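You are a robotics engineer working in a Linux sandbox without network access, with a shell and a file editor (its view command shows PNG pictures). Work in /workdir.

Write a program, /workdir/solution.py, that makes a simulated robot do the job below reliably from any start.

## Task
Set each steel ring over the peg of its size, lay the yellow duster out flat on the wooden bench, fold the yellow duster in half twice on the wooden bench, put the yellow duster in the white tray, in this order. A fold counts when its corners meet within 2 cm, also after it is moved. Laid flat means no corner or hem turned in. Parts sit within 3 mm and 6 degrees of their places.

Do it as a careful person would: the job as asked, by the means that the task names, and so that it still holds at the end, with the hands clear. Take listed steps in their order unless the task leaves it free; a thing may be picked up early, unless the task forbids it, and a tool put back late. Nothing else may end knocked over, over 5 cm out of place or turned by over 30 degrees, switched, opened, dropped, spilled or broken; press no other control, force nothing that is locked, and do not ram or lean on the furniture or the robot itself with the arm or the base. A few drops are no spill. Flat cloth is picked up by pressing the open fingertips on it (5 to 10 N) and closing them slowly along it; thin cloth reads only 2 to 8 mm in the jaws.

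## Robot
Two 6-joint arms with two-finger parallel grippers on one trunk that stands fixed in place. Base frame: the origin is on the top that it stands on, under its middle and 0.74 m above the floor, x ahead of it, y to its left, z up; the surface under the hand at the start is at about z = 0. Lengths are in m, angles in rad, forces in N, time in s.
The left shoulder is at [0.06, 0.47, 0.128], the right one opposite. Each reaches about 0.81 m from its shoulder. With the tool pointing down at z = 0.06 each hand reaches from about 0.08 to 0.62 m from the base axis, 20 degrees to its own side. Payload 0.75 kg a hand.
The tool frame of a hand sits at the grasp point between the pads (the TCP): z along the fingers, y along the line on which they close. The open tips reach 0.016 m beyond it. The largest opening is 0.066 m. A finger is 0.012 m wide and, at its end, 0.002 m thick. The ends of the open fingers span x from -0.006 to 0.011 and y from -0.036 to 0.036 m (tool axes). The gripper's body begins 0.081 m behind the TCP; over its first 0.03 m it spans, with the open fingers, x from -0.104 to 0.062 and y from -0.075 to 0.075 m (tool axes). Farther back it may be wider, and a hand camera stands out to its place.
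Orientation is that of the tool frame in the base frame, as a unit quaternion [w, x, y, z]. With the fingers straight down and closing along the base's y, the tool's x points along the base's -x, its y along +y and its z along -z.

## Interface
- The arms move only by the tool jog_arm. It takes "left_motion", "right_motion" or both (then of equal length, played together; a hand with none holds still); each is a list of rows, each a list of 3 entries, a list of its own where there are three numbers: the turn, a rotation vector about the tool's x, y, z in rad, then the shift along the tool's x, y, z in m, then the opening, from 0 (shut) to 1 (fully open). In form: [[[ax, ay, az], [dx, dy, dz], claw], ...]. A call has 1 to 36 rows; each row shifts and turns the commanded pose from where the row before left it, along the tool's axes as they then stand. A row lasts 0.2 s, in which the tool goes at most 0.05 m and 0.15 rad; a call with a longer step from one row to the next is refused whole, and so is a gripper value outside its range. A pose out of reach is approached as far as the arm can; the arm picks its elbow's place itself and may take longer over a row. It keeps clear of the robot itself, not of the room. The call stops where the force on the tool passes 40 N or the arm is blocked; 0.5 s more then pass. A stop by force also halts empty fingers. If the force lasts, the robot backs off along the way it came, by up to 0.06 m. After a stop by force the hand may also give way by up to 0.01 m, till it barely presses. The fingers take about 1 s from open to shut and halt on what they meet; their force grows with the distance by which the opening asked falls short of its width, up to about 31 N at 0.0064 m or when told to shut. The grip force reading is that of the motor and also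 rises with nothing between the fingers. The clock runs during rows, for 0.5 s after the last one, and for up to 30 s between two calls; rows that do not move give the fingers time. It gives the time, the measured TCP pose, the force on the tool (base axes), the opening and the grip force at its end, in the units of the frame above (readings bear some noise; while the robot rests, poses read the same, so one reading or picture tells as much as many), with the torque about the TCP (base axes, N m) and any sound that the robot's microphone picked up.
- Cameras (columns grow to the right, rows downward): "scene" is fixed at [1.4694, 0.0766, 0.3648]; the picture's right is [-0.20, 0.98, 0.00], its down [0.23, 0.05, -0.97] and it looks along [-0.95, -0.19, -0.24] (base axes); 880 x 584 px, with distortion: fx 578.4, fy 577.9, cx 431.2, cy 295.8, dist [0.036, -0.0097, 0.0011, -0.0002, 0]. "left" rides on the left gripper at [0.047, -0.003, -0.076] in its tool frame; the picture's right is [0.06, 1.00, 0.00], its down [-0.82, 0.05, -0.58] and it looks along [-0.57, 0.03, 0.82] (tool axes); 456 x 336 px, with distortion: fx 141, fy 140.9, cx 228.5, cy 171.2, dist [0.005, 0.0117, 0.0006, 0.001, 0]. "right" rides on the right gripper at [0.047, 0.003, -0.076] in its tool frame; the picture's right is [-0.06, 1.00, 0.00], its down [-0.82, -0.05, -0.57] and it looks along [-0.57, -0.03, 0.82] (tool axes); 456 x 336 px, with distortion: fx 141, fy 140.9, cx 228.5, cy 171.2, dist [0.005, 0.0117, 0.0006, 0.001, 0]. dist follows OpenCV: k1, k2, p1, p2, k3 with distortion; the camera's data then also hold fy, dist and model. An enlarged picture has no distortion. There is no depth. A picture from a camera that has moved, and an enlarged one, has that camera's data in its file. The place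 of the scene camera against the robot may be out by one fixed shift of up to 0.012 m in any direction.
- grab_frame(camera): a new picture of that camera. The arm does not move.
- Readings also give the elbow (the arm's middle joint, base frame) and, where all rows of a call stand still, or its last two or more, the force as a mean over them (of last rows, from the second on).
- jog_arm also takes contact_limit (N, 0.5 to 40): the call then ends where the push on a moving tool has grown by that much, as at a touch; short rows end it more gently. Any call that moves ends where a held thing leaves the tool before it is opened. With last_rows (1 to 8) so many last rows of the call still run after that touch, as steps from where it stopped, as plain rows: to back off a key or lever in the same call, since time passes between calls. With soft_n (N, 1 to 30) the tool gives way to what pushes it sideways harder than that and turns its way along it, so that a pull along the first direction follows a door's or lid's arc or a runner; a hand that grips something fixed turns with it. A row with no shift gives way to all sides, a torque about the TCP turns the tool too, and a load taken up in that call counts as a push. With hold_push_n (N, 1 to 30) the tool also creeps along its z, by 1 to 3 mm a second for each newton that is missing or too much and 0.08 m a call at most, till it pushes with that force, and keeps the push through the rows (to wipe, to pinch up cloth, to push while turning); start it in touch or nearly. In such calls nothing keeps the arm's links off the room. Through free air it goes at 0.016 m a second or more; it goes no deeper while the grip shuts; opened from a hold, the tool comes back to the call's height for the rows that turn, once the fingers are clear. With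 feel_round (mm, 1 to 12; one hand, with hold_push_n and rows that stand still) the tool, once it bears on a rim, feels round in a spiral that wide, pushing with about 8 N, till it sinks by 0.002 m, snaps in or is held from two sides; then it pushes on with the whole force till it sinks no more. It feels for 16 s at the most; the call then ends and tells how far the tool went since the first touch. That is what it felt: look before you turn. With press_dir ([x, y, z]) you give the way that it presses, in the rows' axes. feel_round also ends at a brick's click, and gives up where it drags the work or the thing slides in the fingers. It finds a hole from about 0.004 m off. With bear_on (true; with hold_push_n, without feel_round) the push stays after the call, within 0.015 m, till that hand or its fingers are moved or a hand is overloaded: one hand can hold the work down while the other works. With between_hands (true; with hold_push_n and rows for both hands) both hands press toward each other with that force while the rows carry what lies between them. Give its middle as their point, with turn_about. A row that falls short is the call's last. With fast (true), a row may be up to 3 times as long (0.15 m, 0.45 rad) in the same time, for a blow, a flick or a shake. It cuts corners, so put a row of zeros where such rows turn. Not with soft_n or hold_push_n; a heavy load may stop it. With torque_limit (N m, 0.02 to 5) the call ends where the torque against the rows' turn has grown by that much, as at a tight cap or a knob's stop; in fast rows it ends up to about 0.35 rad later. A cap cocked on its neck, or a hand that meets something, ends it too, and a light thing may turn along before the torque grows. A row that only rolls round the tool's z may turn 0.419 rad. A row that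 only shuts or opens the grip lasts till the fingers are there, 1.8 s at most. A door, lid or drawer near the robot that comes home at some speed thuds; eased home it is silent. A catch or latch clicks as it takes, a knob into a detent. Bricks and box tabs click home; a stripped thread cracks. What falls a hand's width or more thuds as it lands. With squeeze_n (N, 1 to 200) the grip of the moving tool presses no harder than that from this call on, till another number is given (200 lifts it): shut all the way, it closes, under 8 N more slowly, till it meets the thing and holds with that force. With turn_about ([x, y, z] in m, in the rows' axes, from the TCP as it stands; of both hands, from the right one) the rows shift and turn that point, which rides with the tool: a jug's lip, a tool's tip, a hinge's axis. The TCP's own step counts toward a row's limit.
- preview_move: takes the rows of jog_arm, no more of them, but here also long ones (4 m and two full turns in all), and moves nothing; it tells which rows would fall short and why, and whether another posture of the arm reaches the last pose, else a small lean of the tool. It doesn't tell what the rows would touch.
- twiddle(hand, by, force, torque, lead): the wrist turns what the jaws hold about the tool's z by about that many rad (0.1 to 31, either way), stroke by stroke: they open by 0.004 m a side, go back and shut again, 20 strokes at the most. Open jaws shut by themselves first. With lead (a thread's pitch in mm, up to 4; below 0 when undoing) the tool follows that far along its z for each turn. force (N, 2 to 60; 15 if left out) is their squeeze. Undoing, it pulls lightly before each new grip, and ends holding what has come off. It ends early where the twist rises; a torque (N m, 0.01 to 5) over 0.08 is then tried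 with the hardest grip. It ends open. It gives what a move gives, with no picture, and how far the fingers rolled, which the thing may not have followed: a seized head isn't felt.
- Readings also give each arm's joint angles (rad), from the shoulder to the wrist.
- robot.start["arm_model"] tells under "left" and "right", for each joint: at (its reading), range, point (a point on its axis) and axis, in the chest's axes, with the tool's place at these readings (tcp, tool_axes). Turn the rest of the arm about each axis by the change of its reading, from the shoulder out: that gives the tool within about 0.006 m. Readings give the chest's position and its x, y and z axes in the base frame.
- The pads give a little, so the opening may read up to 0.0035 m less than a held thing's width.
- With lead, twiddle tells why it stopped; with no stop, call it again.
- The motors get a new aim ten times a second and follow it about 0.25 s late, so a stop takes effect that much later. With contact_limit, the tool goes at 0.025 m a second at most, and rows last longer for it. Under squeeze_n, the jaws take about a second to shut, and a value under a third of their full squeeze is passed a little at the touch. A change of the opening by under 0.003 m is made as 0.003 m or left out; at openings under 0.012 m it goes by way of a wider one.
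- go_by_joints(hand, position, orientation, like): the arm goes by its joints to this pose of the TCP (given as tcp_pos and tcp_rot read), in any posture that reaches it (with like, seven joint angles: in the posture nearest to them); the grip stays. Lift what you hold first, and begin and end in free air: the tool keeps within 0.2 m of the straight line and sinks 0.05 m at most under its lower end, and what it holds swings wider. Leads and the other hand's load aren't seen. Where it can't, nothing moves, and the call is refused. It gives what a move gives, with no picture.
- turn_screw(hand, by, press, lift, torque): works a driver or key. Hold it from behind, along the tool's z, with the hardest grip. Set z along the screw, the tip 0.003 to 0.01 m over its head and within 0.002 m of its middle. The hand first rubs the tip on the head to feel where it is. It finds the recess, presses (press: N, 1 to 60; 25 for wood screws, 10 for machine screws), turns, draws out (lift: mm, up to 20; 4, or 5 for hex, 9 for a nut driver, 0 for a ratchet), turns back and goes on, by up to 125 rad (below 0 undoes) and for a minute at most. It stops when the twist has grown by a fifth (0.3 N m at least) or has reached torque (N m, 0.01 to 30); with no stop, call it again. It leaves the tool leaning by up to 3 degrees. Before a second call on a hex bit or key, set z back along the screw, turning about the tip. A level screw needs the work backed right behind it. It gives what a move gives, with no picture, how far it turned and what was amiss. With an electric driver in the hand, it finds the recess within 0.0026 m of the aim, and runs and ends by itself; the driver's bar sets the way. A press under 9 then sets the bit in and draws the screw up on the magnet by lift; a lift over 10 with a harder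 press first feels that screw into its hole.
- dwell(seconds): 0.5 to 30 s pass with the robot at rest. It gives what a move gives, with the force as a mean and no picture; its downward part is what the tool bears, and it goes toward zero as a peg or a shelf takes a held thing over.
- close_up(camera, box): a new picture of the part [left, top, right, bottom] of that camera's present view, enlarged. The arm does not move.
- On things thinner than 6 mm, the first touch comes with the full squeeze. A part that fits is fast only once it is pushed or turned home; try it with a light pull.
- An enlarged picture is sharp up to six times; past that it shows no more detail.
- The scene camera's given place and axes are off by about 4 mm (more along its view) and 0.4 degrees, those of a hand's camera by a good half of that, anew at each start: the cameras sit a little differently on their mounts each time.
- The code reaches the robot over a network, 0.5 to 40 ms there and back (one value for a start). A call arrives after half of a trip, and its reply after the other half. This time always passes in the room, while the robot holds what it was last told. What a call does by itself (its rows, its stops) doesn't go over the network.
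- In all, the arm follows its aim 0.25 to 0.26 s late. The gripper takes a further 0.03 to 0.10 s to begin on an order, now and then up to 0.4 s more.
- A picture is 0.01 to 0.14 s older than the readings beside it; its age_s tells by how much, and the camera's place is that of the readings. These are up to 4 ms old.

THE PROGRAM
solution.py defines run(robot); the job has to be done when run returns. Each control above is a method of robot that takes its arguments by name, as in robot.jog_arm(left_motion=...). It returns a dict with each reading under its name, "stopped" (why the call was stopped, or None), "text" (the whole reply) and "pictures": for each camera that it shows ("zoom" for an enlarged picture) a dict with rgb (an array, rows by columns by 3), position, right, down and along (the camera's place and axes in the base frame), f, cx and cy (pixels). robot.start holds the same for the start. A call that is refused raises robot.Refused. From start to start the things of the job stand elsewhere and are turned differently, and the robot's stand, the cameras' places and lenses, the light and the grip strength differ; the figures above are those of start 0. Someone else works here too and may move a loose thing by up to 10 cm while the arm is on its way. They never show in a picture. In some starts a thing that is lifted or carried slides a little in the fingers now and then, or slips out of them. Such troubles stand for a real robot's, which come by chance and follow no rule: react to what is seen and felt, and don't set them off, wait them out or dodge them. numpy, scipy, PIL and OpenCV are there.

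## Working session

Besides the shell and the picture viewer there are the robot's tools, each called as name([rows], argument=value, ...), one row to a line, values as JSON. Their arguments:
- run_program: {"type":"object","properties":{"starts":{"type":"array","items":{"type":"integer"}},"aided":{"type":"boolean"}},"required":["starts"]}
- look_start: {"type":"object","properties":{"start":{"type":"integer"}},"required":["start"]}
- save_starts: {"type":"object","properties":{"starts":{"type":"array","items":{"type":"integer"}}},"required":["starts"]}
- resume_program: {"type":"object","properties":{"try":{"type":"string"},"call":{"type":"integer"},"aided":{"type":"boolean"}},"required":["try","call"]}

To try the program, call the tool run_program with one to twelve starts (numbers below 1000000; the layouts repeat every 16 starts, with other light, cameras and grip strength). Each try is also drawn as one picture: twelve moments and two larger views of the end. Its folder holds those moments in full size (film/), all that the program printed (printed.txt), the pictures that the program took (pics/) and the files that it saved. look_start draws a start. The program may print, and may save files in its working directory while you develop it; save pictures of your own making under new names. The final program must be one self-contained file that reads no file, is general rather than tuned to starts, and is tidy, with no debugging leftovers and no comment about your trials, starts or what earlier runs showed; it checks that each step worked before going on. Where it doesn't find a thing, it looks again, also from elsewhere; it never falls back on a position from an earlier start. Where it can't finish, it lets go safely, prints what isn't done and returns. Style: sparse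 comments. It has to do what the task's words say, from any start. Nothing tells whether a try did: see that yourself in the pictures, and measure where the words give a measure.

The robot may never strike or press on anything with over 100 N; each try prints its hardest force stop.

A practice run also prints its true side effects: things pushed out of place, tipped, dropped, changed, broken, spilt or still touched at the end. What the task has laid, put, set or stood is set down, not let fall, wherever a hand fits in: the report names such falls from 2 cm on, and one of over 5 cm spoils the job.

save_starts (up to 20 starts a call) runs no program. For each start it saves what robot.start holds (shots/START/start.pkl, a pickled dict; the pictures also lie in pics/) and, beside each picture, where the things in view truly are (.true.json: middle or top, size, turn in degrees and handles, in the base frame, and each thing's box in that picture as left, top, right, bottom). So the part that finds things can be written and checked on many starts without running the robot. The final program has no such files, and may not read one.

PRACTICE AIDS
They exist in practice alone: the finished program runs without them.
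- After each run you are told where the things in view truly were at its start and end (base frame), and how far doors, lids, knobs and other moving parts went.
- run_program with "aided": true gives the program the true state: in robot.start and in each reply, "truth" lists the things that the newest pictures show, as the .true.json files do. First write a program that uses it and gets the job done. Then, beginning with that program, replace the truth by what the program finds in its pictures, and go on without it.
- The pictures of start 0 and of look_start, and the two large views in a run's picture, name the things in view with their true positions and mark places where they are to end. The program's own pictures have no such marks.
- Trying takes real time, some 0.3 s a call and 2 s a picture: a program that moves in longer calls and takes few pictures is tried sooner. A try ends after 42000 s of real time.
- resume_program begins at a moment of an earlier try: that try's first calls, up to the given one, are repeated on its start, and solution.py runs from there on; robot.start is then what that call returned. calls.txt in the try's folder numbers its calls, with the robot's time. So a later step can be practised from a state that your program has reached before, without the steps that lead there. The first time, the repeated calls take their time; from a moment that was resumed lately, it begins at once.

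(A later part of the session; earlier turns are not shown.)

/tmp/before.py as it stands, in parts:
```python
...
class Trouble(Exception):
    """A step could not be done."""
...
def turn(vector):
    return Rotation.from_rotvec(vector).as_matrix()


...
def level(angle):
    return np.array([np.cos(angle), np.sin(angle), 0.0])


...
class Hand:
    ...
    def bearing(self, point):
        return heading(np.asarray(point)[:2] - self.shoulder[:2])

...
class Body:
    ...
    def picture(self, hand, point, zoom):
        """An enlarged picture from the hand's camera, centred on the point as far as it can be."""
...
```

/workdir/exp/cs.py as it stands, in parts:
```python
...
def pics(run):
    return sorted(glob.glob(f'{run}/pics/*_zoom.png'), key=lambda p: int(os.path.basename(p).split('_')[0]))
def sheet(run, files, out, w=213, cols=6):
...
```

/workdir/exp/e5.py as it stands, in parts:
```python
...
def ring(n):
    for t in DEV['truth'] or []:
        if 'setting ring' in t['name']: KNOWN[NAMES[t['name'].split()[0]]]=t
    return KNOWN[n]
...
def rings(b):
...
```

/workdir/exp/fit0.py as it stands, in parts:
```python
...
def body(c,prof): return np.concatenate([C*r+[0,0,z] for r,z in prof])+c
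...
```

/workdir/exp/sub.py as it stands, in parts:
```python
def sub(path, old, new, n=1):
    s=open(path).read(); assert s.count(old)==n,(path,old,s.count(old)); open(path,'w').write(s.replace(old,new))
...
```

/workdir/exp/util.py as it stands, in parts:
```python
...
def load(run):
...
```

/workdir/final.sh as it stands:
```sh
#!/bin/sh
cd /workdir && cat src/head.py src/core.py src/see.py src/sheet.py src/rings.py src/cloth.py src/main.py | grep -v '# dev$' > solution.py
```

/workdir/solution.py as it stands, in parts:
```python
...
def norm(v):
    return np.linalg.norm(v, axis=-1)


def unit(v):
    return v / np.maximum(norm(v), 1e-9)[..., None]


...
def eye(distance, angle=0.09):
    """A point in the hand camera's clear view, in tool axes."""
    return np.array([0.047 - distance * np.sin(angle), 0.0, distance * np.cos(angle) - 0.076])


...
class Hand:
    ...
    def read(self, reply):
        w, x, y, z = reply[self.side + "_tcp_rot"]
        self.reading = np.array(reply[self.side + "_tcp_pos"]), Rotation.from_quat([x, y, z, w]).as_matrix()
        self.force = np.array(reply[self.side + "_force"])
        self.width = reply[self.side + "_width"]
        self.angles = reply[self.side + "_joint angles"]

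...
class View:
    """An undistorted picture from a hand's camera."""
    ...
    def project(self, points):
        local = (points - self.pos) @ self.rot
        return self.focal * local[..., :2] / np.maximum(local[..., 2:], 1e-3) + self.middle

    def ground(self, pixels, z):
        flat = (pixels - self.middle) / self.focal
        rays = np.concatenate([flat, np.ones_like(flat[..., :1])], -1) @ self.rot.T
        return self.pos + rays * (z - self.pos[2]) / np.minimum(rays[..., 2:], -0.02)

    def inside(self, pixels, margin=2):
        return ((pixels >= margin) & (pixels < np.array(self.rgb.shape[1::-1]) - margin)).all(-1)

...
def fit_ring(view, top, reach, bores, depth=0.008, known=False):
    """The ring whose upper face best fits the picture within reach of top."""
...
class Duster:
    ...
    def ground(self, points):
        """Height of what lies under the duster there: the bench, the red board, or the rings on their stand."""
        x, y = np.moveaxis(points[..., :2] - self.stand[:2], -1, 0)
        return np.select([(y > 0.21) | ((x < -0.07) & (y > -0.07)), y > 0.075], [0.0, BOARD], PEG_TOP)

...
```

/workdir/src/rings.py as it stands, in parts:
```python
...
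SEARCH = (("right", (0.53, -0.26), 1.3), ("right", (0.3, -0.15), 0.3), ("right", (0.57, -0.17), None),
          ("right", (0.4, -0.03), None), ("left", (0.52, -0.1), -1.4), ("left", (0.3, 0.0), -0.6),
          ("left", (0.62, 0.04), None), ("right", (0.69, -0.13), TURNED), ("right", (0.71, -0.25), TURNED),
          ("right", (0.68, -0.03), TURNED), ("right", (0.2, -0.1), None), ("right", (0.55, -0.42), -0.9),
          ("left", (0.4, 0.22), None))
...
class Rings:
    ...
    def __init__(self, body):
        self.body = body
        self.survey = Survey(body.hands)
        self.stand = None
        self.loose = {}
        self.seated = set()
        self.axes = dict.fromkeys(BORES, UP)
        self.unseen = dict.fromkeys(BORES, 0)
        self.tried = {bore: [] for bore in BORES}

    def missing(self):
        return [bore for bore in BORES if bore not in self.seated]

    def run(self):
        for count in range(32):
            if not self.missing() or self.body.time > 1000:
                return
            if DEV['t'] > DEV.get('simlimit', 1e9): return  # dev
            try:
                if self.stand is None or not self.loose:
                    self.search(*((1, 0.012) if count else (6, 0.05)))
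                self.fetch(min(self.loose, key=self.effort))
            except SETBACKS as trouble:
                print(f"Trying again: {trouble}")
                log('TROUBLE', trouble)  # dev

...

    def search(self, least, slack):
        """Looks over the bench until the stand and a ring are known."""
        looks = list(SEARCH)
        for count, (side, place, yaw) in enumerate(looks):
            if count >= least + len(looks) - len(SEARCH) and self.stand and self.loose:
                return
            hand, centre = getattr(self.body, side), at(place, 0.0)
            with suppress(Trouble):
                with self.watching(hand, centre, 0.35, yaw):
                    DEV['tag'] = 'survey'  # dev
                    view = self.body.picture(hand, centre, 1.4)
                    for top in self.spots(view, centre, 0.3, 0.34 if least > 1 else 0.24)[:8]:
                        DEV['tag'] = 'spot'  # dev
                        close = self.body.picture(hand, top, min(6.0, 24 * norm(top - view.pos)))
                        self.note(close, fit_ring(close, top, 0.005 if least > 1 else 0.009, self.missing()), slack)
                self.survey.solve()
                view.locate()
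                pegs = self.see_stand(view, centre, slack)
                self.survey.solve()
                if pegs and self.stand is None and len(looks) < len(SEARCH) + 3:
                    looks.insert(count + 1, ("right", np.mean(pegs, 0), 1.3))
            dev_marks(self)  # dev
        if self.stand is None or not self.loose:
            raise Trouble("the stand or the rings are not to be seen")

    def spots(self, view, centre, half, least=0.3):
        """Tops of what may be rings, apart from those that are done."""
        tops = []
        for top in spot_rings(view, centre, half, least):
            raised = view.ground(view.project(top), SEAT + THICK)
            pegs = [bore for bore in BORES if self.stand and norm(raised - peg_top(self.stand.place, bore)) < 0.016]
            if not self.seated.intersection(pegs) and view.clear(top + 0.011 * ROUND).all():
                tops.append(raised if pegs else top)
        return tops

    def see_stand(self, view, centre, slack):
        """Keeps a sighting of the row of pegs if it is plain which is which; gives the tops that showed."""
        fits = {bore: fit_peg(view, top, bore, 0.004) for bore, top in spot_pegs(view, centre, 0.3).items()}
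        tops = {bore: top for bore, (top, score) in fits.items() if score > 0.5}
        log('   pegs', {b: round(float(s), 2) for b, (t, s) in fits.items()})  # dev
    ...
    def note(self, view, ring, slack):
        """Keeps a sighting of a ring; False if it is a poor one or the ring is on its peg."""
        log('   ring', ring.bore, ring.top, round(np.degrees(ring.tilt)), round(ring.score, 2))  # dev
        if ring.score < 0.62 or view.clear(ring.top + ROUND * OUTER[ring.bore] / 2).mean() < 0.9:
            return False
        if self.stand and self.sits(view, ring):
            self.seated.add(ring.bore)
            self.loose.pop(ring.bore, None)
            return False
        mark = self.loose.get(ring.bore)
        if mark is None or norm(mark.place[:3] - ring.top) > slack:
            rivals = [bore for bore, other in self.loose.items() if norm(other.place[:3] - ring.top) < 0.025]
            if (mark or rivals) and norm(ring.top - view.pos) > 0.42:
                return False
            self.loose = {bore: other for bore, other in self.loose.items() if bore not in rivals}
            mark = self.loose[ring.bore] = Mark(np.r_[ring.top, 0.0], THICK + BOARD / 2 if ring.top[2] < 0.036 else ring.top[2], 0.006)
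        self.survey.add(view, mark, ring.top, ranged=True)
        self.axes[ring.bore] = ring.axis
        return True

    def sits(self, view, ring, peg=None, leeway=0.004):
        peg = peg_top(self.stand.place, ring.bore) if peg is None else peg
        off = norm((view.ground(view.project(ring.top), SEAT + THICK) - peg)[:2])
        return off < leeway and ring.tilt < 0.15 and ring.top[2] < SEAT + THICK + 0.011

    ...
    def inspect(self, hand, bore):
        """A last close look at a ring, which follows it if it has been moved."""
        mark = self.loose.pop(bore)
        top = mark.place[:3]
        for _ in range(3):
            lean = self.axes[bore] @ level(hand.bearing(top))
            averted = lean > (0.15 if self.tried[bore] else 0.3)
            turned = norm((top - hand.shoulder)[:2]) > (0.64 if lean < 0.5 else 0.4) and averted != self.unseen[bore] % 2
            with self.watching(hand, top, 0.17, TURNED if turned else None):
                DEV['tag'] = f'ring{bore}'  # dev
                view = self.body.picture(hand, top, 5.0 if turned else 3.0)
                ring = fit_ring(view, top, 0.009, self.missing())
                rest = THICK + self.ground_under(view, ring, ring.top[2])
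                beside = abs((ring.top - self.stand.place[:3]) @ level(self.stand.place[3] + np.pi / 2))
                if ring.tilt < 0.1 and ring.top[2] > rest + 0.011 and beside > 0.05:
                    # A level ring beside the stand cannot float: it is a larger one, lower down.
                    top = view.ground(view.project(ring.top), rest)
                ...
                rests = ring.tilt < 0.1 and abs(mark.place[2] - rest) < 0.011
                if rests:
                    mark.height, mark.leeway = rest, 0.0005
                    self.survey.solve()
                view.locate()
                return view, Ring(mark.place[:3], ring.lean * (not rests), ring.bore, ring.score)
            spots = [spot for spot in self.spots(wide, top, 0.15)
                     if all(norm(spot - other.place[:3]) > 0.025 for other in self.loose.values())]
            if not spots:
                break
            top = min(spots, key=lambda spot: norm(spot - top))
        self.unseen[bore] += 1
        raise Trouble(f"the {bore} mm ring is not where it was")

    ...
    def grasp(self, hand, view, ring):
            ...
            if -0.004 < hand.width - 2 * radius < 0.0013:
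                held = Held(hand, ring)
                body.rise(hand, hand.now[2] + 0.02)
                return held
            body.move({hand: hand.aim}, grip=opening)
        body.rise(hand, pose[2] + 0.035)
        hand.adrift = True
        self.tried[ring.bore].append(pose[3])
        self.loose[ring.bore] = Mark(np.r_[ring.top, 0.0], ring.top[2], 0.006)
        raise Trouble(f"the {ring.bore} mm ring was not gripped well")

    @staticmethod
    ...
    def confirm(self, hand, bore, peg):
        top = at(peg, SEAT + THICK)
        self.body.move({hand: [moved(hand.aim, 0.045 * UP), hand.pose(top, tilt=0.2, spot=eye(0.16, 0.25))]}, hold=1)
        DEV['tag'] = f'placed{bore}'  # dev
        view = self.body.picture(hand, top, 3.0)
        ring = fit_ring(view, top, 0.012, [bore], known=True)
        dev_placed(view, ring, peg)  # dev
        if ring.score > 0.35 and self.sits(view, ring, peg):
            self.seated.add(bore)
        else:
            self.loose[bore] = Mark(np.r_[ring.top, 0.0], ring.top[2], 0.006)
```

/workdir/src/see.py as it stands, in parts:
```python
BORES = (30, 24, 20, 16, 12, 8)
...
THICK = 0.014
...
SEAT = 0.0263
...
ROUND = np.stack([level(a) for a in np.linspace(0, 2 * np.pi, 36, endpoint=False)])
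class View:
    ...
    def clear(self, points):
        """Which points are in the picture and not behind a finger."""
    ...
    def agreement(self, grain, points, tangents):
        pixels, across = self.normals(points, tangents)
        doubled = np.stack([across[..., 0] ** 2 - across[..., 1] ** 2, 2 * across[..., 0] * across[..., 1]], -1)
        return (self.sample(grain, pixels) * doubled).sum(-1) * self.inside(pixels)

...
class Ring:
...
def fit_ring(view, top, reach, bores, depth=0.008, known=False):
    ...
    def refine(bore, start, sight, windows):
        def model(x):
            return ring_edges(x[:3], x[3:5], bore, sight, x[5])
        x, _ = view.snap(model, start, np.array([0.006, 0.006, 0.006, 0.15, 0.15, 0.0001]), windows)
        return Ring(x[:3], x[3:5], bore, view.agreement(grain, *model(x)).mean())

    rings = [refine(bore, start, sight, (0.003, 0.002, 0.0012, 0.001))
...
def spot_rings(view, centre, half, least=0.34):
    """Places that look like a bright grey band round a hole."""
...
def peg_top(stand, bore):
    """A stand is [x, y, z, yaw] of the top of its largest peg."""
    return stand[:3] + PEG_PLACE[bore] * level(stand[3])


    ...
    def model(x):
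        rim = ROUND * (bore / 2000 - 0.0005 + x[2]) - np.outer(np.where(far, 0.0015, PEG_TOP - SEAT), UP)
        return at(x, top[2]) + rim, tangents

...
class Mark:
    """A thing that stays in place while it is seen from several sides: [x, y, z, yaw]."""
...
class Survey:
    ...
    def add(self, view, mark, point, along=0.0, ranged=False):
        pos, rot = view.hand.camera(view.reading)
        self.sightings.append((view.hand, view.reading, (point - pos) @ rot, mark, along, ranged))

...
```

```bash
cd /workdir && cat > exp/rp.py <<'E'
import sys, json, importlib.util, numpy as np, cv2
from PIL import Image
np.set_printoptions(precision=3, suppress=True, linewidth=200)
spec = importlib.util.spec_from_file_location('sol', sys.argv[1] if len(sys.argv) > 1 and sys.argv[1].endswith('.py') else 'solution.py'); S = importlib.util.module_from_spec(spec); spec.loader.exec_module(S)
class Fake:
    width = 0.066
    def __init__(s, pos, rot): s.reading = (pos, rot); s.mount = (np.zeros(3), np.eye(3))
    def camera(s, reading): return reading
def view(run, n):
    p = f'runs/{run}/pics/{n:03d}_zoom'
    d = json.load(open(p + '.json')); d['rgb'] = np.array(Image.open(p + '.png').convert('RGB'))
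    rot = S.Rotation.from_matrix(np.c_[d['right'], d['down'], d['along']]).as_matrix()
    v = S.View(d, Fake(np.array(d['position']), rot))
    v.clear = lambda pts: v.inside(v.project(pts))
    return v
def centre(v, z): return v.ground(np.array([228., 168.]), z)
E
python3 - <<'E'
exec(open('exp/rp.py').read())
for run, bores, ns in (('034_start234',[12],(189,195,199,200,203,223,229,237,244,250,253,264,269,286,288,305,328,329,331,344)),('034_start228',[16,30],(138,156,159,202,203,204,205,206,208,212))):
  for n in ns:
    v=view(run,n); top=centre(v,0.022)
    r=S.fit_ring(v,top,0.009,bores); sight=S.unit(r.top-v.pos)
    r2=S.fit_ring(v,top,0.009,S.BORES)
    print(n,'cam',v.pos,'top',r.top,'b',r.bore,'tilt %.2f score %.2f open %.2f dist %.2f'%(r.tilt,r.score,-r.axis@sight,S.norm(r.top-v.pos)),'| all',r2.bore,'%.2f'%r2.score, r2.top)
E
```

```text
189 cam [ 0.464 -0.233  0.33 ] top [ 0.693 -0.145  0.019] b 12 tilt 0.61 score 0.61 open 0.32 dist 0.40 | all 12 0.61 [ 0.693 -0.145  0.019]
195 cam [0.478 0.124 0.271] top [ 0.734 -0.395  0.021] b 12 tilt 0.45 score 0.09 open 0.62 dist 0.63 | all 30 0.13 [ 0.715 -0.376  0.027]
199 cam [0.22  0.053 0.34 ] top [ 0.519 -0.306  0.01 ] b 12 tilt 0.09 score 0.25 open 0.52 dist 0.57 | all 20 0.27 [ 0.516 -0.303  0.016]
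200 cam [0.22  0.053 0.34 ] top [ 0.46  -0.298  0.018] b 12 tilt 0.19 score 0.22 open 0.55 dist 0.53 | all 20 0.25 [ 0.459 -0.298  0.022]
203 cam [0.461 0.158 0.295] top [ 0.702 -0.16   0.029] b 12 tilt 0.04 score 0.13 open 0.57 dist 0.48 | all 24 0.17 [ 0.709 -0.161  0.02 ]
223 cam [ 0.461 -0.232  0.331] top [ 0.694 -0.145  0.018] b 12 tilt 0.61 score 0.61 open 0.32 dist 0.40 | all 12 0.61 [ 0.694 -0.145  0.018]
229 cam [0.481 0.127 0.269] top [ 0.489 -0.446  0.026] b 12 tilt 0.50 score 0.61 open 0.05 dist 0.62 | all 8 0.70 [ 0.491 -0.451  0.024]
237 cam [0.464 0.159 0.294] top [ 0.712 -0.176  0.02 ] b 12 tilt 0.22 score 0.19 open 0.50 dist 0.50 | all 8 0.29 [ 0.712 -0.175  0.023]
244 cam [ 0.687 -0.247  0.233] top [ 0.707 -0.159  0.027] b 12 tilt 0.58 score 0.87 open 0.74 dist 0.22 | all 12 0.87 [ 0.707 -0.159  0.027]
250 cam [ 0.597 -0.213  0.133] top [ 0.693 -0.166  0.025] b 12 tilt 0.13 score 0.32 open 0.62 dist 0.15 | all 8 0.41 [ 0.703 -0.166  0.023]
253 cam [ 0.594 -0.219  0.131] top [ 0.691 -0.167  0.027] b 12 tilt 0.16 score 0.33 open 0.60 dist 0.15 | all 16 0.36 [ 0.71  -0.169  0.017]
264 cam [ 0.466 -0.23   0.32 ] top [ 0.693 -0.147  0.02 ] b 12 tilt 0.61 score 0.57 open 0.31 dist 0.39 | all 12 0.57 [ 0.693 -0.147  0.02 ]
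269 cam [0.477 0.125 0.27 ] top [ 0.725 -0.37   0.025] b 12 tilt 0.40 score 0.09 open 0.72 dist 0.61 | all 30 0.13 [ 0.714 -0.374  0.027]
286 cam [ 0.465 -0.229  0.319] top [ 0.696 -0.145  0.016] b 12 tilt 0.61 score 0.63 open 0.31 dist 0.39 | all 12 0.63 [ 0.696 -0.145  0.016]
288 cam [ 0.598 -0.214  0.132] top [ 0.692 -0.166  0.026] b 12 tilt 0.19 score 0.33 open 0.65 dist 0.15 | all 8 0.31 [ 0.691 -0.164  0.026]
305 cam [0.477 0.125 0.271] top [ 0.734 -0.409  0.022] b 12 tilt 0.49 score 0.10 open 0.61 dist 0.64 | all 30 0.10 [ 0.719 -0.382  0.025]
328 cam [0.475 0.125 0.269] top [ 0.497 -0.446  0.024] b 12 tilt 0.64 score 0.59 open 0.00 dist 0.62 | all 8 0.70 [ 0.494 -0.45   0.024]
329 cam [0.475 0.125 0.269] top [ 0.737 -0.423  0.021] b 12 tilt 0.41 score 0.10 open 0.61 dist 0.66 | all 30 0.14 [ 0.718 -0.381  0.025]
331 cam [ 0.622 -0.374  0.141] top [ 0.724 -0.354  0.018] b 12 tilt 0.89 score 0.86 open -0.00 dist 0.16 | all 8 0.86 [ 0.724 -0.352  0.018]
344 cam [ 0.627 -0.371  0.141] top [ 0.723 -0.348  0.019] b 12 tilt 0.91 score 0.87 open -0.00 dist 0.16 | all 30 0.87 [ 0.723 -0.358  0.018]
138 cam [ 0.566 -0.15   0.138] top [ 0.674 -0.076  0.026] b 30 tilt 0.19 score 0.88 open 0.57 dist 0.17 | all 30 0.88 [ 0.674 -0.076  0.026]
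156 cam [ 0.569 -0.148  0.123] top [ 0.691 -0.065  0.023] b 30 tilt 0.32 score 0.50 open 0.79 dist 0.18 | all 30 0.50 [ 0.691 -0.065  0.023]
159 cam [ 0.579 -0.142  0.123] top [ 0.701 -0.06   0.022] b 30 tilt 0.05 score 0.90 open 0.60 dist 0.18 | all 30 0.90 [ 0.701 -0.06   0.022]
202 cam [ 0.507 -0.345  0.33 ] top [ 0.524 -0.188  0.028] b 16 tilt 0.05 score 0.92 open 0.91 dist 0.34 | all 16 0.92 [ 0.524 -0.188  0.028]
203 cam [ 0.507 -0.345  0.33 ] top [ 0.676 -0.276  0.008] b 30 tilt 0.05 score 0.51 open 0.87 dist 0.37 | all 12 0.90 [ 0.688 -0.271 -0.013]
204 cam [ 0.507 -0.345  0.33 ] top [ 0.462 -0.288 -0.005] b 30 tilt 0.14 score 0.96 open 0.97 dist 0.34 | all 30 0.96 [ 0.462 -0.288 -0.005]
205 cam [ 0.507 -0.345  0.33 ] top [ 0.64  -0.275 -0.012] b 16 tilt 0.03 score 0.95 open 0.92 dist 0.37 | all 16 0.95 [ 0.64  -0.275 -0.012]
206 cam [ 0.507 -0.345  0.33 ] top [ 0.525 -0.283  0.011] b 30 tilt 0.45 score 0.53 open 0.87 dist 0.32 | all 24 0.97 [ 0.526 -0.285 -0.001]
208 cam [ 0.428 -0.319  0.166] top [ 0.476 -0.301  0.02 ] b 30 tilt 0.01 score 0.95 open 0.94 dist 0.15 | all 30 0.95 [ 0.477 -0.301  0.017]
212 cam [ 0.574 -0.309  0.159] top [ 0.632 -0.293  0.016] b 16 tilt 0.06 score 0.94 open 0.94 dist 0.16 | all 16 0.94 [ 0.632 -0.293  0.016]
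```

```bash
cd /workdir && cat exp/sub.py | head -20; python3 - <<'E'
exec(open('exp/sub.py').read())
SEE='src/see.py'; RG='src/rings.py'
sub(SEE,'''        return Ring(x[:3], x[3:5], bore, view.agreement(grain, *model(x)).mean())
''','''        # Seen edge on, a ring would fit any straight line.
        facing = turn(np.r_[x[3:5], 0.0])[:, 2] @ unit(view.pos - x[:3]) > 0.22
        return Ring(x[:3], x[3:5], bore, facing * view.agreement(grain, *model(x)).mean())
''')
sub(RG,'''        self.unseen = dict.fromkeys(BORES, 0)
''','''        self.searches = 0
''')
sub(RG,'''        for count in range(32):
''','''        for count in range(40):
''')
sub(RG,'''                    self.search(*((1, 0.012) if count else (6, 0.05)))
''','''                    self.searches += 1
                    self.search(*((4 * self.searches - 3, 0.012) if count else (6, 0.05)))
''')
sub(RG,'''                    for top in self.spots(view, centre, 0.3, 0.34 if least > 1 else 0.24)[:8]:
                        DEV['tag'] = 'spot'  # dev
                        close = self.body.picture(hand, top, min(6.0, 24 * norm(top - view.pos)))
                        self.note(close, fit_ring(close, top, 0.005 if least > 1 else 0.009, self.missing()), slack)
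''','''                    for top in self.spots(view, centre, 0.3, 0.34 if first else 0.24)[:8]:
                        DEV['tag'] = 'spot'  # dev
                        close = self.body.picture(hand, top, min(6.0, 24 * norm(top - view.pos)))
                        self.note(close, fit_ring(close, top, 0.005 if first else 0.009, self.missing()), slack)
''')
sub(RG,'''                    self.search(*((4 * self.searches - 3, 0.012) if count else (6, 0.05)))
''','''                    self.search(count == 0)
''')
sub(RG,'''                    self.searches += 1
''','')
sub(RG,'''    def search(self, least, slack):
        """Looks over the bench until the stand and a ring are known."""
        looks = list(SEARCH)
''','''    def search(self, first):
        """Looks over the bench until the stand and a ring are known; each search that leads nowhere makes the next longer."""
        least, slack = (6, 0.05) if first else (1 + 4 * self.searches, 0.012)
        looks = list(SEARCH)
        self.searches += not first
''')
sub(RG,'''        tops = []
        for top in spot_rings(view, centre, half, least):
            raised = view.ground(view.project(top), SEAT + THICK)
            pegs = [bore for bore in BORES if self.stand and norm(raised - peg_top(self.stand.place, bore)) < 0.016]
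            if not self.seated.intersection(pegs) and view.clear(top + 0.011 * ROUND).all():
                tops.append(raised if pegs else top)
        return tops
''','''        tops = []
        for top in spot_rings(view, centre, half, least):
            raised, pegs = self.pegs_at(view, top)
            if not self.seated.intersection(pegs) and view.clear(top + 0.011 * ROUND).all():
                tops.append(raised if pegs else top)
        return tops

    def pegs_at(self, view, top):
        """Where a ring that shows at a point would be if it sat on the stand, and the pegs that may be there."""
        raised = view.ground(view.project(top), SEAT + THICK)
        return raised, [bore for bore in BORES if self.stand is None or norm(raised - peg_top(self.stand.place, bore)) < 0.016]
''')
sub(RG,'''                tops.append(raised if pegs else top)
''','''                tops.append(raised if pegs and self.stand else top)
''')
sub(RG,'''        if self.stand and self.sits(view, ring):
''','''        if ring.tilt < 0.15 and self.seated.intersection(self.pegs_at(view, ring.top)[1]):
            return False
        if self.stand and self.sits(view, ring):
''')
sub(RG,'''        top = mark.place[:3]
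        for _ in range(3):
            lean = self.axes[bore] @ level(hand.bearing(top))
            averted = lean > (0.15 if self.tried[bore] else 0.3)
            turned = norm((top - hand.shoulder)[:2]) > (0.64 if lean < 0.5 else 0.4) and averted != self.unseen[bore] % 2
''','''        top = mark.place[:3]
        for misses in range(4):
            lean = self.axes[bore] @ level(hand.bearing(top))
            averted = lean > (0.15 if self.tried[bore] else 0.3)
            turned = norm((top - hand.shoulder)[:2]) > (0.64 if lean < 0.5 else 0.4) and averted != misses // 2
''')
sub(RG,'''            if not spots:
                break
            top = min(spots, key=lambda spot: norm(spot - top))
        self.unseen[bore] += 1
''','''            if not spots and norm((top - hand.shoulder)[:2]) < 0.64:
                break
            top = min(spots, key=lambda spot: norm(spot - top), default=top)
''')
sub(RG,'''        self.loose[ring.bore] = Mark(np.r_[ring.top, 0.0], ring.top[2], 0.006)
        raise Trouble(f"the {ring.bore} mm ring was not gripped well")
''','''        if len(self.tried[ring.bore]) % 4:
            self.loose[ring.bore] = Mark(np.r_[ring.top, 0.0], ring.top[2], 0.006)
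        raise Trouble(f"the {ring.bore} mm ring was not gripped well")
''')
sub(RG,'''        if ring.score > 0.35 and self.sits(view, ring, peg):
            self.seated.add(bore)
''','''        if ring.score > 0.35 and self.sits(view, ring, peg):
            self.seated.add(bore)
            self.searches = 0
''')
E
grep -n 'unseen' src/rings.py; python3 exp/cs.py 034_start233 380-760 9
```

```text
def sub(path, old, new, n=1):
    s=open(path).read(); assert s.count(old)==n,(path,old,s.count(old)); open(path,'w').write(s.replace(old,new))
def between(path, a, b, new):
    s=open(path).read(); i=s.index(a); j=s.index(b,i) if b else len(s); open(path,'w').write(s[:i]+new+s[j:])
C,S,H,R,K,D=[f'/workdir/src/{n}.py' for n in ('core','see','sheet','rings','cloth','dev')]
55
```

View /tmp/cs.png

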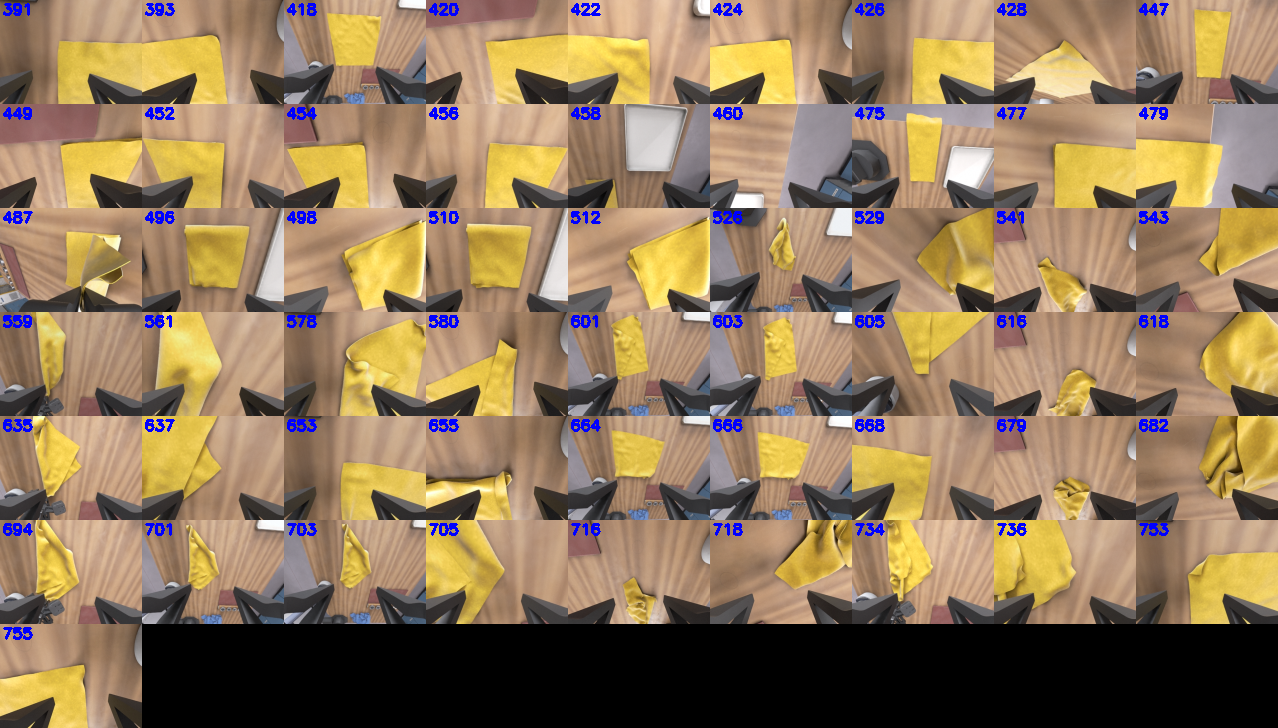

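```bash
cd /workdir && cat > exp/mids.py <<'E'
import sys, json, os, glob; sys.path.insert(0,'exp')
from cs import *
def num(p): return int(os.path.basename(p).split('_')[0])
def mids(run):
    f=pics(run); out=[]
    for i,p in enumerate(f):
        d=json.load(open(p[:-3]+'json'))
        if abs(d['f']/141-1.8)<0.12 and d['along'][1]<-0.25 and d['position'][1]>0.3 and d['position'][2]<0.25: out.append(i)
    return f,out
if __name__=='__main__':
    files=[]
    for s in sys.argv[2:]:
        run=glob.glob(f'runs/*_start{s}')[-1]; f,m=mids(run); print(s,[num(f[i]) for i in m])
        for i in m: files+=[f[min(len(f)-1,i+int(k))] for k in sys.argv[1].split(',')]
    n=len(sys.argv[1].split(',')); sheet('',files,'/tmp/cs.png',1280//n,n)
E
python3 exp/mids.py -1,0,2,4 233 235 232
```

```text
233 [487, 926, 1543]
235 [820, 1413]
232 [366]
```

View /tmp/cs.png

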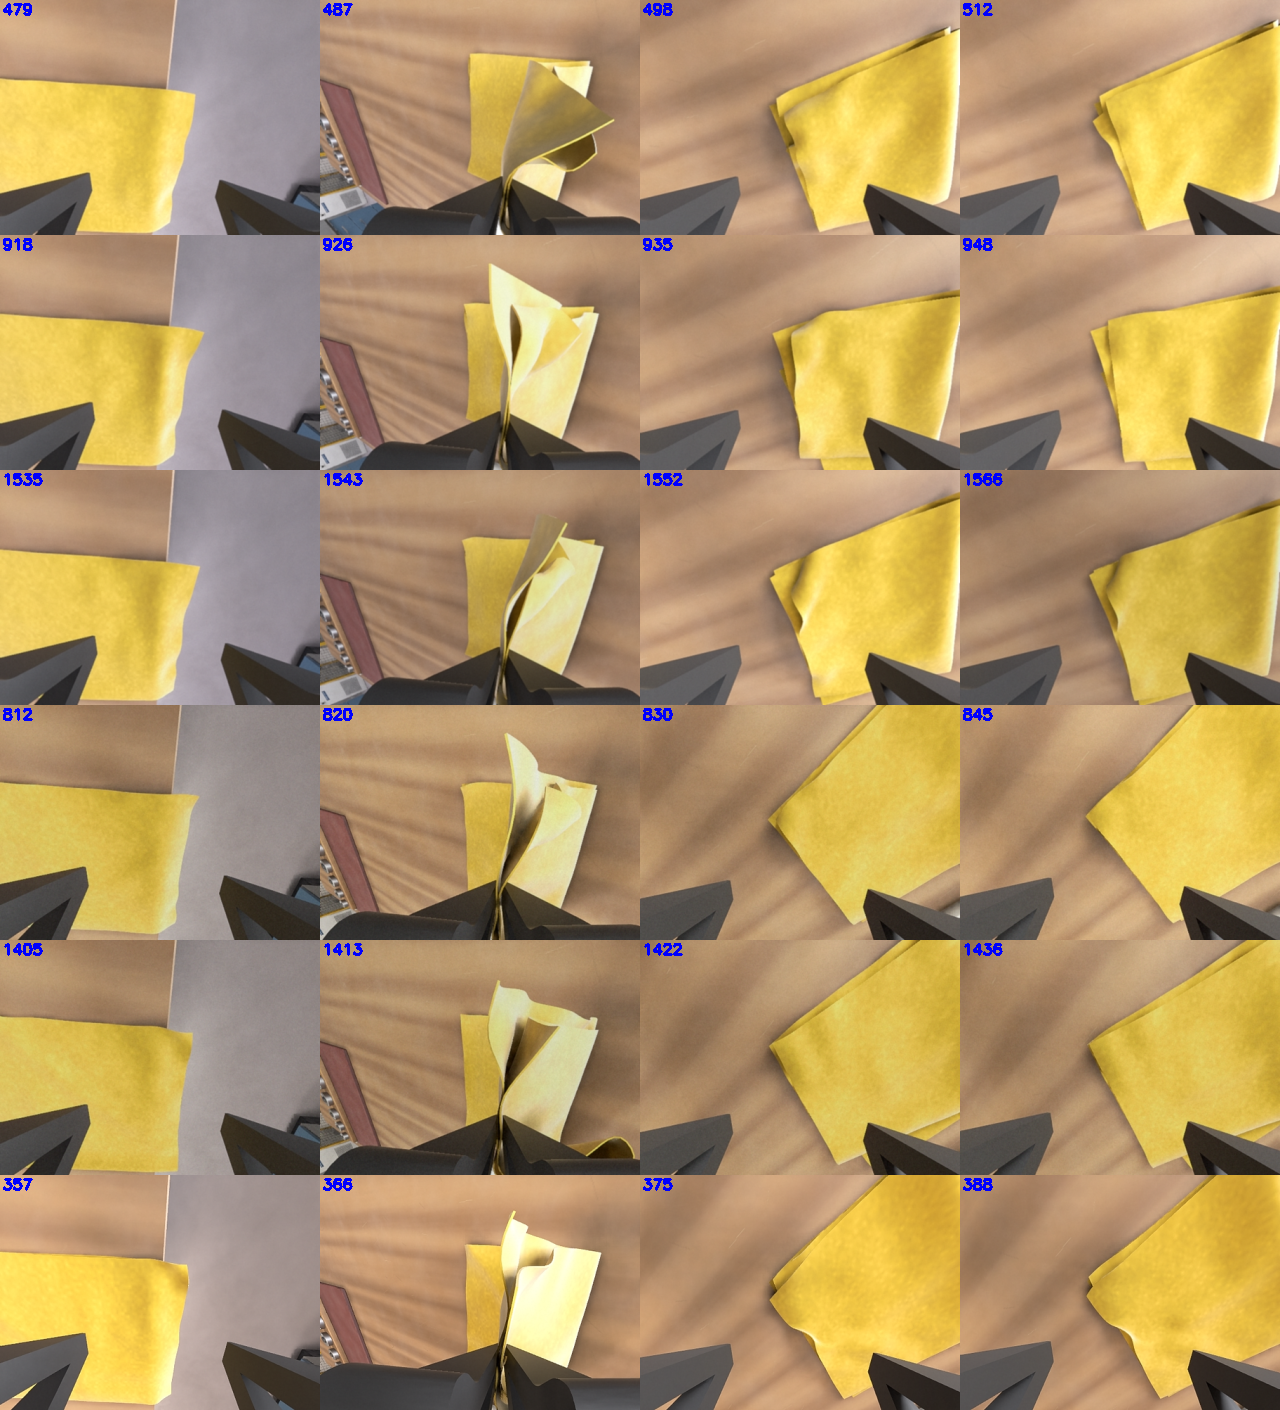

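```bash
cd /workdir && grep -v '# dev' src/sheet.py | grep -v '^$' | sed -n '1,215p'
```

```text
SIDE = 0.289
TRAY = 0.11
RIM = 0.022
BLUR = 1.3
INSET = 0.02
def angle_between(a, b):
    """The turn about z that takes a to b, from 0 to a full turn."""
    return np.arctan2(np.cross(a, b)[..., 2], (a * b).sum(-1)) % (2 * np.pi)
def swept(outline):
    return np.cross(outline, np.roll(outline, -1, 0))[:, 2].sum() / 2
def colours(view, centre, half):
    """Places round a point with their yellowness, warmth and light as against the bench's wood."""
    places, logs, valid = view.plan(centre, half)
    hue, red = yellowness(logs), logs[..., 0] - logs[..., 1]
    wood = valid & (red > 0.08) & (abs(hue) < 0.22)
    measures = np.stack([hue, logs[..., 0] - logs[..., 2], logs.mean(2)])
    usual = np.median(measures[:, wood], 1) if wood.sum() > 200 else np.array([0.0, 0.6, 4.8])
    shown = view.inside(view.project(places))
    yellow = shown & (hue - usual[0] > 0.18) & (red > -0.08) & (logs.max(2) > np.where(valid, 3.9, 4.5))
    plain = shown & (measures[1] - usual[1] > -0.15) & (measures[2] - usual[2] > -0.35)
    return (places, valid | yellow | plain, yellow, *(measures - usual[:, None, None]))
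class Corner:
    """A place on the duster's outline: its tip, the two edges that leave it, and how unlike a bare corner it is."""
    def __init__(self, tip, edges, flaw=0.0):
        self.tip, self.edges, self.flaw = at(tip, 0.0), np.array(edges), flaw
        self.inward = unit(self.edges.sum(0))
    def beside(self, way, distance):
        """The place that far along the edge which runs most nearly that way."""
        along = self.edges[(self.edges @ way).argmax()]
        inward = unit(self.inward - along * (self.inward @ along))
        return Corner(self.tip + along * distance, [inward, inward], self.flaw) if distance else self
class Sheet:
    """The duster as one picture shows it from above."""
    def __init__(self, view, centre, half, z=0.002):
        self.view, self.z = view, z
        self.places, valid, yellow, hue, warmth, light = colours(view, at(centre, z), half)
        self.cloth = cv2.morphologyEx(yellow.astype(np.uint8), cv2.MORPH_OPEN, np.ones((3, 3)))
        contours = cv2.findContours(self.cloth, cv2.RETR_EXTERNAL, cv2.CHAIN_APPROX_NONE)[0]
        contour = max(contours, key=cv2.contourArea, default=None)
        if contour is None or cv2.contourArea(contour) * GRID ** 2 < 0.0008:
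            raise Trouble("the duster is not to be seen")
        points = gaussian_filter1d(self.places[contour[::-1, 0, 1], contour[::-1, 0, 0]] * [1, 1, 0], 1, axis=0, mode="wrap")
        points = np.r_[points, points[:1]]
        run = np.r_[0, np.cumsum(norm(np.diff(points, axis=0)))]
        outline = np.stack([np.interp(np.arange(0, run[-1], 0.001), run, column) for column in points.T], 1)
        outline = outline[::int(np.sign(swept(outline)))]
        inward = np.cross(UP, unit(np.roll(outline, -4, 0) - np.roll(outline, 4, 0)))
        self.outline = outline + inward * (BLUR * view.pixel(centre) - GRID / 2)
        self.area = swept(self.outline) / SIDE ** 2
        self.middle = (outline.min(0) + outline.max(0)) / 2
        self.hidden = cv2.dilate(np.pad(~valid[1:-1, 1:-1], 1, constant_values=True).astype(np.uint8), np.ones((7, 7)))
        self.whole = self.value(self.hidden, self.outline).mean() < 0.02
        self.foreign = valid & ((hue < -0.3) | (warmth < -0.33)) & ~yellow
        smooth = cv2.GaussianBlur(light, (0, 0), 1.0)
        self.rough = np.hypot(*np.gradient(smooth)) * cv2.erode(self.cloth, np.ones((7, 7)))
        fine, coarse = (angle_between(*(np.roll(self.outline, way * span, 0) - self.outline for way in (-1, 1))) for span in (20, 40))
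        sharp = -1.5 * fine - coarse
        found = (sharp == maximum_filter(sharp, 51, mode="wrap")) & ((fine < 2.25) | (coarse < 2.35))
        self.corners = [self.corner(index) for index in np.flatnonzero(found & (self.value(self.hidden, self.outline) == 0))]
    def value(self, image, points):
        cells = np.clip(np.round((points - self.places[0, 0]) / GRID).astype(int), 0, len(image) - 1)
        return image[cells[..., 0], cells[..., 1]]
    def corner(self, index):
        tip = self.outline[index]
        sides = [self.outline[(index + way * np.arange(6, 36)) % len(self.outline)] for way in (1, -1)]
        edges = np.array([unit(side[-10:].mean(0) - side[:10].mean(0)) for side in sides])
        crook = max(np.ptp(np.cross(side, edge)[:, 2]) for side, edge in zip(sides, edges))
        normals = np.cross(UP, edges)
        meeting = np.linalg.lstsq(normals[:, :2], [normal @ side.mean(0) for side, normal in zip(sides, normals)], rcond=0.1)[0]
        blunt = norm(meeting - tip[:2])
        corner = Corner(meeting if blunt < 0.005 else tip, edges)
        inside = tip + np.mgrid[0.004:0.03:0.002, 0.004:0.03:0.002].T @ edges
        outside = tip - 0.011 * corner.inward + np.r_[0.004 * ROUND, 0.009 * ROUND]
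        corner.flaw = (abs(angle_between(*edges) - np.pi / 2) / 0.3 + crook / 0.004 + np.clip((blunt - 0.003) / 0.004, 0.0, 2.0)
                       + min(3.0, np.percentile(self.value(self.rough, inside), 95) / 0.03)
                       + 4 * min(1.0, 4 * self.value(self.foreign, outside).mean()) + 6 * self.value(self.cloth, outside).mean())
        return corner
    def deepest(self, ground):
        """The place farthest inside the outline, on ground as low as can be."""
        depths = cv2.distanceTransform(self.cloth, cv2.DIST_L2, 5) * GRID
        place = self.places.reshape(-1, 3)[(depths / (1 + 400 * ground(self.places))).argmax()]
        return at(place, ground(place))
    def near(self, point, reach):
        """The best corner within reach of the point, if there is one."""
        close = [corner for corner in self.corners if norm(corner.tip - point) < reach]
        return min(close, key=lambda corner: corner.flaw + 4 * norm(corner.tip - point) / reach, default=None)
    def foremost(self, guess):
        """The place on the outline that stands for a corner which is turned in, if there is one."""
        close = self.outline[(norm(self.outline - guess.tip) < 0.06) & (self.value(self.hidden, self.outline) == 0)]
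        if len(close) and guess.flaw > 8:
            return Corner(close[((close - guess.tip) @ guess.inward + 0.3 * norm(close - guess.tip)).argmin()], guess.edges, 9.0)
    def beside(self, corner, way, distance):
        """The place on the outline that far from a corner, along the edge which runs most nearly that way."""
        place = corner.beside(way, distance)
        along = np.cross(UP, place.inward)
        depths, runs = (self.outline - place.tip) @ place.inward, (self.outline - place.tip) @ along
        near = (abs(runs) < distance - 0.012) & (abs(depths) < 0.02) & (self.value(self.hidden, self.outline) == 0)
        close = near & (abs(runs) < 0.008)
        if close.sum() < 8:
            return place
        inward = unit(place.inward - np.clip(np.polyfit(runs[near], depths[near], 1)[0], -0.15, 0.15) * along)
        return Corner(place.tip + depths[close].min() * place.inward, [inward, inward], corner.flaw)
    def square(self, guess):
        """The place near a guess where two straight edges would meet; its flaw is how many millimetres the tip falls short."""
        tip, shown = guess.tip, self.outline[self.value(self.hidden, self.outline) == 0]
        for band in (0.03, 0.015, 0.008):
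            for along, aside in (guess.edges, guess.edges[::-1]):
                runs, depths = (shown - tip) @ along, (shown - tip) @ aside
                near = (abs(runs - 0.05) < 0.025) & (abs(depths) < band)
                if near.sum() < 15:
                    return None
                tip = tip + np.median(depths[near]) * aside
        return Corner(tip, guess.edges, 1000 * min((shown[norm(shown - tip) < 0.06] - tip) @ guess.inward, default=0.06))
    def stagger(self, corner):
        """How far the layers' edges lie apart along either side of a corner, by steps in the outline and by edges inside it."""
        view, shown, spans = self.view, self.outline[self.value(self.hidden, self.outline) == 0], []
        ticks = np.arange(-0.012, 0.055, 0.0004)
        for along, aside in (corner.edges, corner.edges[::-1]):
            places = at(corner.tip, self.z) + ticks[::-1, None, None] * along + ticks[:, None] * aside
            light = gaussian_filter1d(view.sample(view.logs[..., :2].mean(2), view.project(places)), 2.0, 0)
            steps = gaussian_filter1d(light, 1.0, 1, order=1) - gaussian_filter1d(light, 4.0, 1, order=1)
            # Each edge is followed toward the corner; its score peaks where it ends.
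            scores = [np.zeros(len(ticks))]
            for gain in np.clip(steps / max(0.004, 4 * np.median(abs(steps))) - 1, -1, 1) * view.clear(places):
                scores.append(np.maximum(0, np.maximum(scores[-1], maximum_filter(scores[-1], 3) - 0.2) + gain))
            inner = [ticks[column] for row, column in peaks(np.array(scores[1:]), 20, 15) if ticks[-1 - row] < 0.03]
            runs, depths = (shown - corner.tip) @ along, (shown - corner.tip) @ aside
            rim = depths[(runs > 0.004) & (runs < 0.04) & (depths < runs - 0.003)]
            spans.append(max([*inner, *rim], default=0.04) - rim.min(initial=0.0))
        return np.array(spans)
    def gap(self, corner):
        """About how far apart the layers' tips lie at a corner of the folded duster."""
        offsets = (self.outline - corner.tip) @ corner.edges.T
        tips = offsets[(offsets @ [[1, 0.3], [0.3, 1]]).argmin(0)]
        return max(1.1 * norm(self.stagger(corner)), 0.9 * norm(tips[0] - tips[1]), corner.flaw / 500)
    def squared(self):
        return [self.square(corner) or corner for corner in self.frame()]
    def hem(self, side):
        """How far the outline lies inside one of the four sides, from near one end of it to near the other."""
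        first, second = np.roll(self.squared(), -side)[:2]
        along = unit(second.tip - first.tip)
        runs, depths = (self.outline - first.tip) @ along, (self.outline - first.tip) @ np.cross(UP, along)
        stations = np.linspace(0.03, norm(second.tip - first.tip) - 0.03, 21)
        return np.array([min(depths[abs(runs - run) < 0.004], default=0.0) for run in stations])
    def frame(self):
        """The corners of the rectangle round it: near right, far right, far left, near left."""
        box = np.c_[cv2.boxPoints(cv2.minAreaRect(self.outline[:, :2].astype(np.float32))), np.zeros(4)]
        box = box[np.argsort([heading(point - box.mean(0)) for point in box])]
        return [Corner(box[i], unit(box[[i - 3, i - 1]] - box[i]), 99.0) for i in range(4)]
def halving(sheet, corners, side, depth=INSET):
    """The place that far inside the middle of the right, far, left or near side."""
    first, second = corners[side].tip, corners[side - 3].tip
    return (first + second) / 2 + (depth + sheet.hem(side)[10]) * np.cross(UP, unit(second - first))
def sides(corners):
    """Lengths of the right, far, left and near side."""
    tips = np.array([corner.tip for corner in corners])
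    return norm(np.roll(tips, -1, 0) - tips)
def find_tray(view, centre, half):
    """[x, y, z, yaw] of the white square with the tray's size that stands out best from the wood."""
    places, valid, yellow, _, warmth, light = colours(view, at(centre, RIM), half)
    white = (valid & (warmth < -0.28) & (light > -0.15))[::3, ::3].astype(np.float32)
    wood = (valid & ~yellow & (warmth > -0.2))[::3, ::3].astype(np.float32)
    offsets = np.mgrid[-42:43, -42:43].transpose(1, 2, 0) * 3 * GRID
    trials = []
    for yaw in np.radians(np.arange(-45, 45, 5)):
        out = abs(offsets @ turn(yaw * UP)[:2, :2]).max(-1) - TRAY
        inner, outer = (out < 0) & (out > -0.03), (out > 0.003) & (out < 0.018)
        score = sum(cv2.filter2D(image, -1, (mask / mask.sum()).astype(np.float32), borderType=cv2.BORDER_CONSTANT)
                    for image, mask in ((white - wood, inner), (0.5 * wood - white, outer)))
        trials.append((score.max(), yaw, places[::3, ::3].reshape(-1, 3)[score.argmax()]))
    score, yaw, place = max(trials, key=lambda trial: trial[0])
    return np.r_[at(place, 0.0), yaw] if score > 0.75 else None
def find_edge(view, centre, half):
    """The y at which the bench's wood gives way to the floor on the left."""
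    places, valid, yellow, _, warmth, _ = colours(view, centre, half)
    rows = abs(places[:, 0, 0] - centre[0]) < 0.04
    profile = np.ma.median(np.ma.masked_array(warmth, ~valid | yellow)[rows], axis=0).filled(np.nan)
    for index in range(16, len(profile) - 24):
        wood, floor = np.median(profile[index - 16:index - 2]), profile[index + 3:index + 24].max()
        if wood > -0.15 and wood - floor > 0.2:
            near = np.clip((profile[index - 4:index + 12] - floor) / (wood - floor), 0, 1)
            return places[0, index - 4, 1] + (near.sum() - 0.5) * GRID
```

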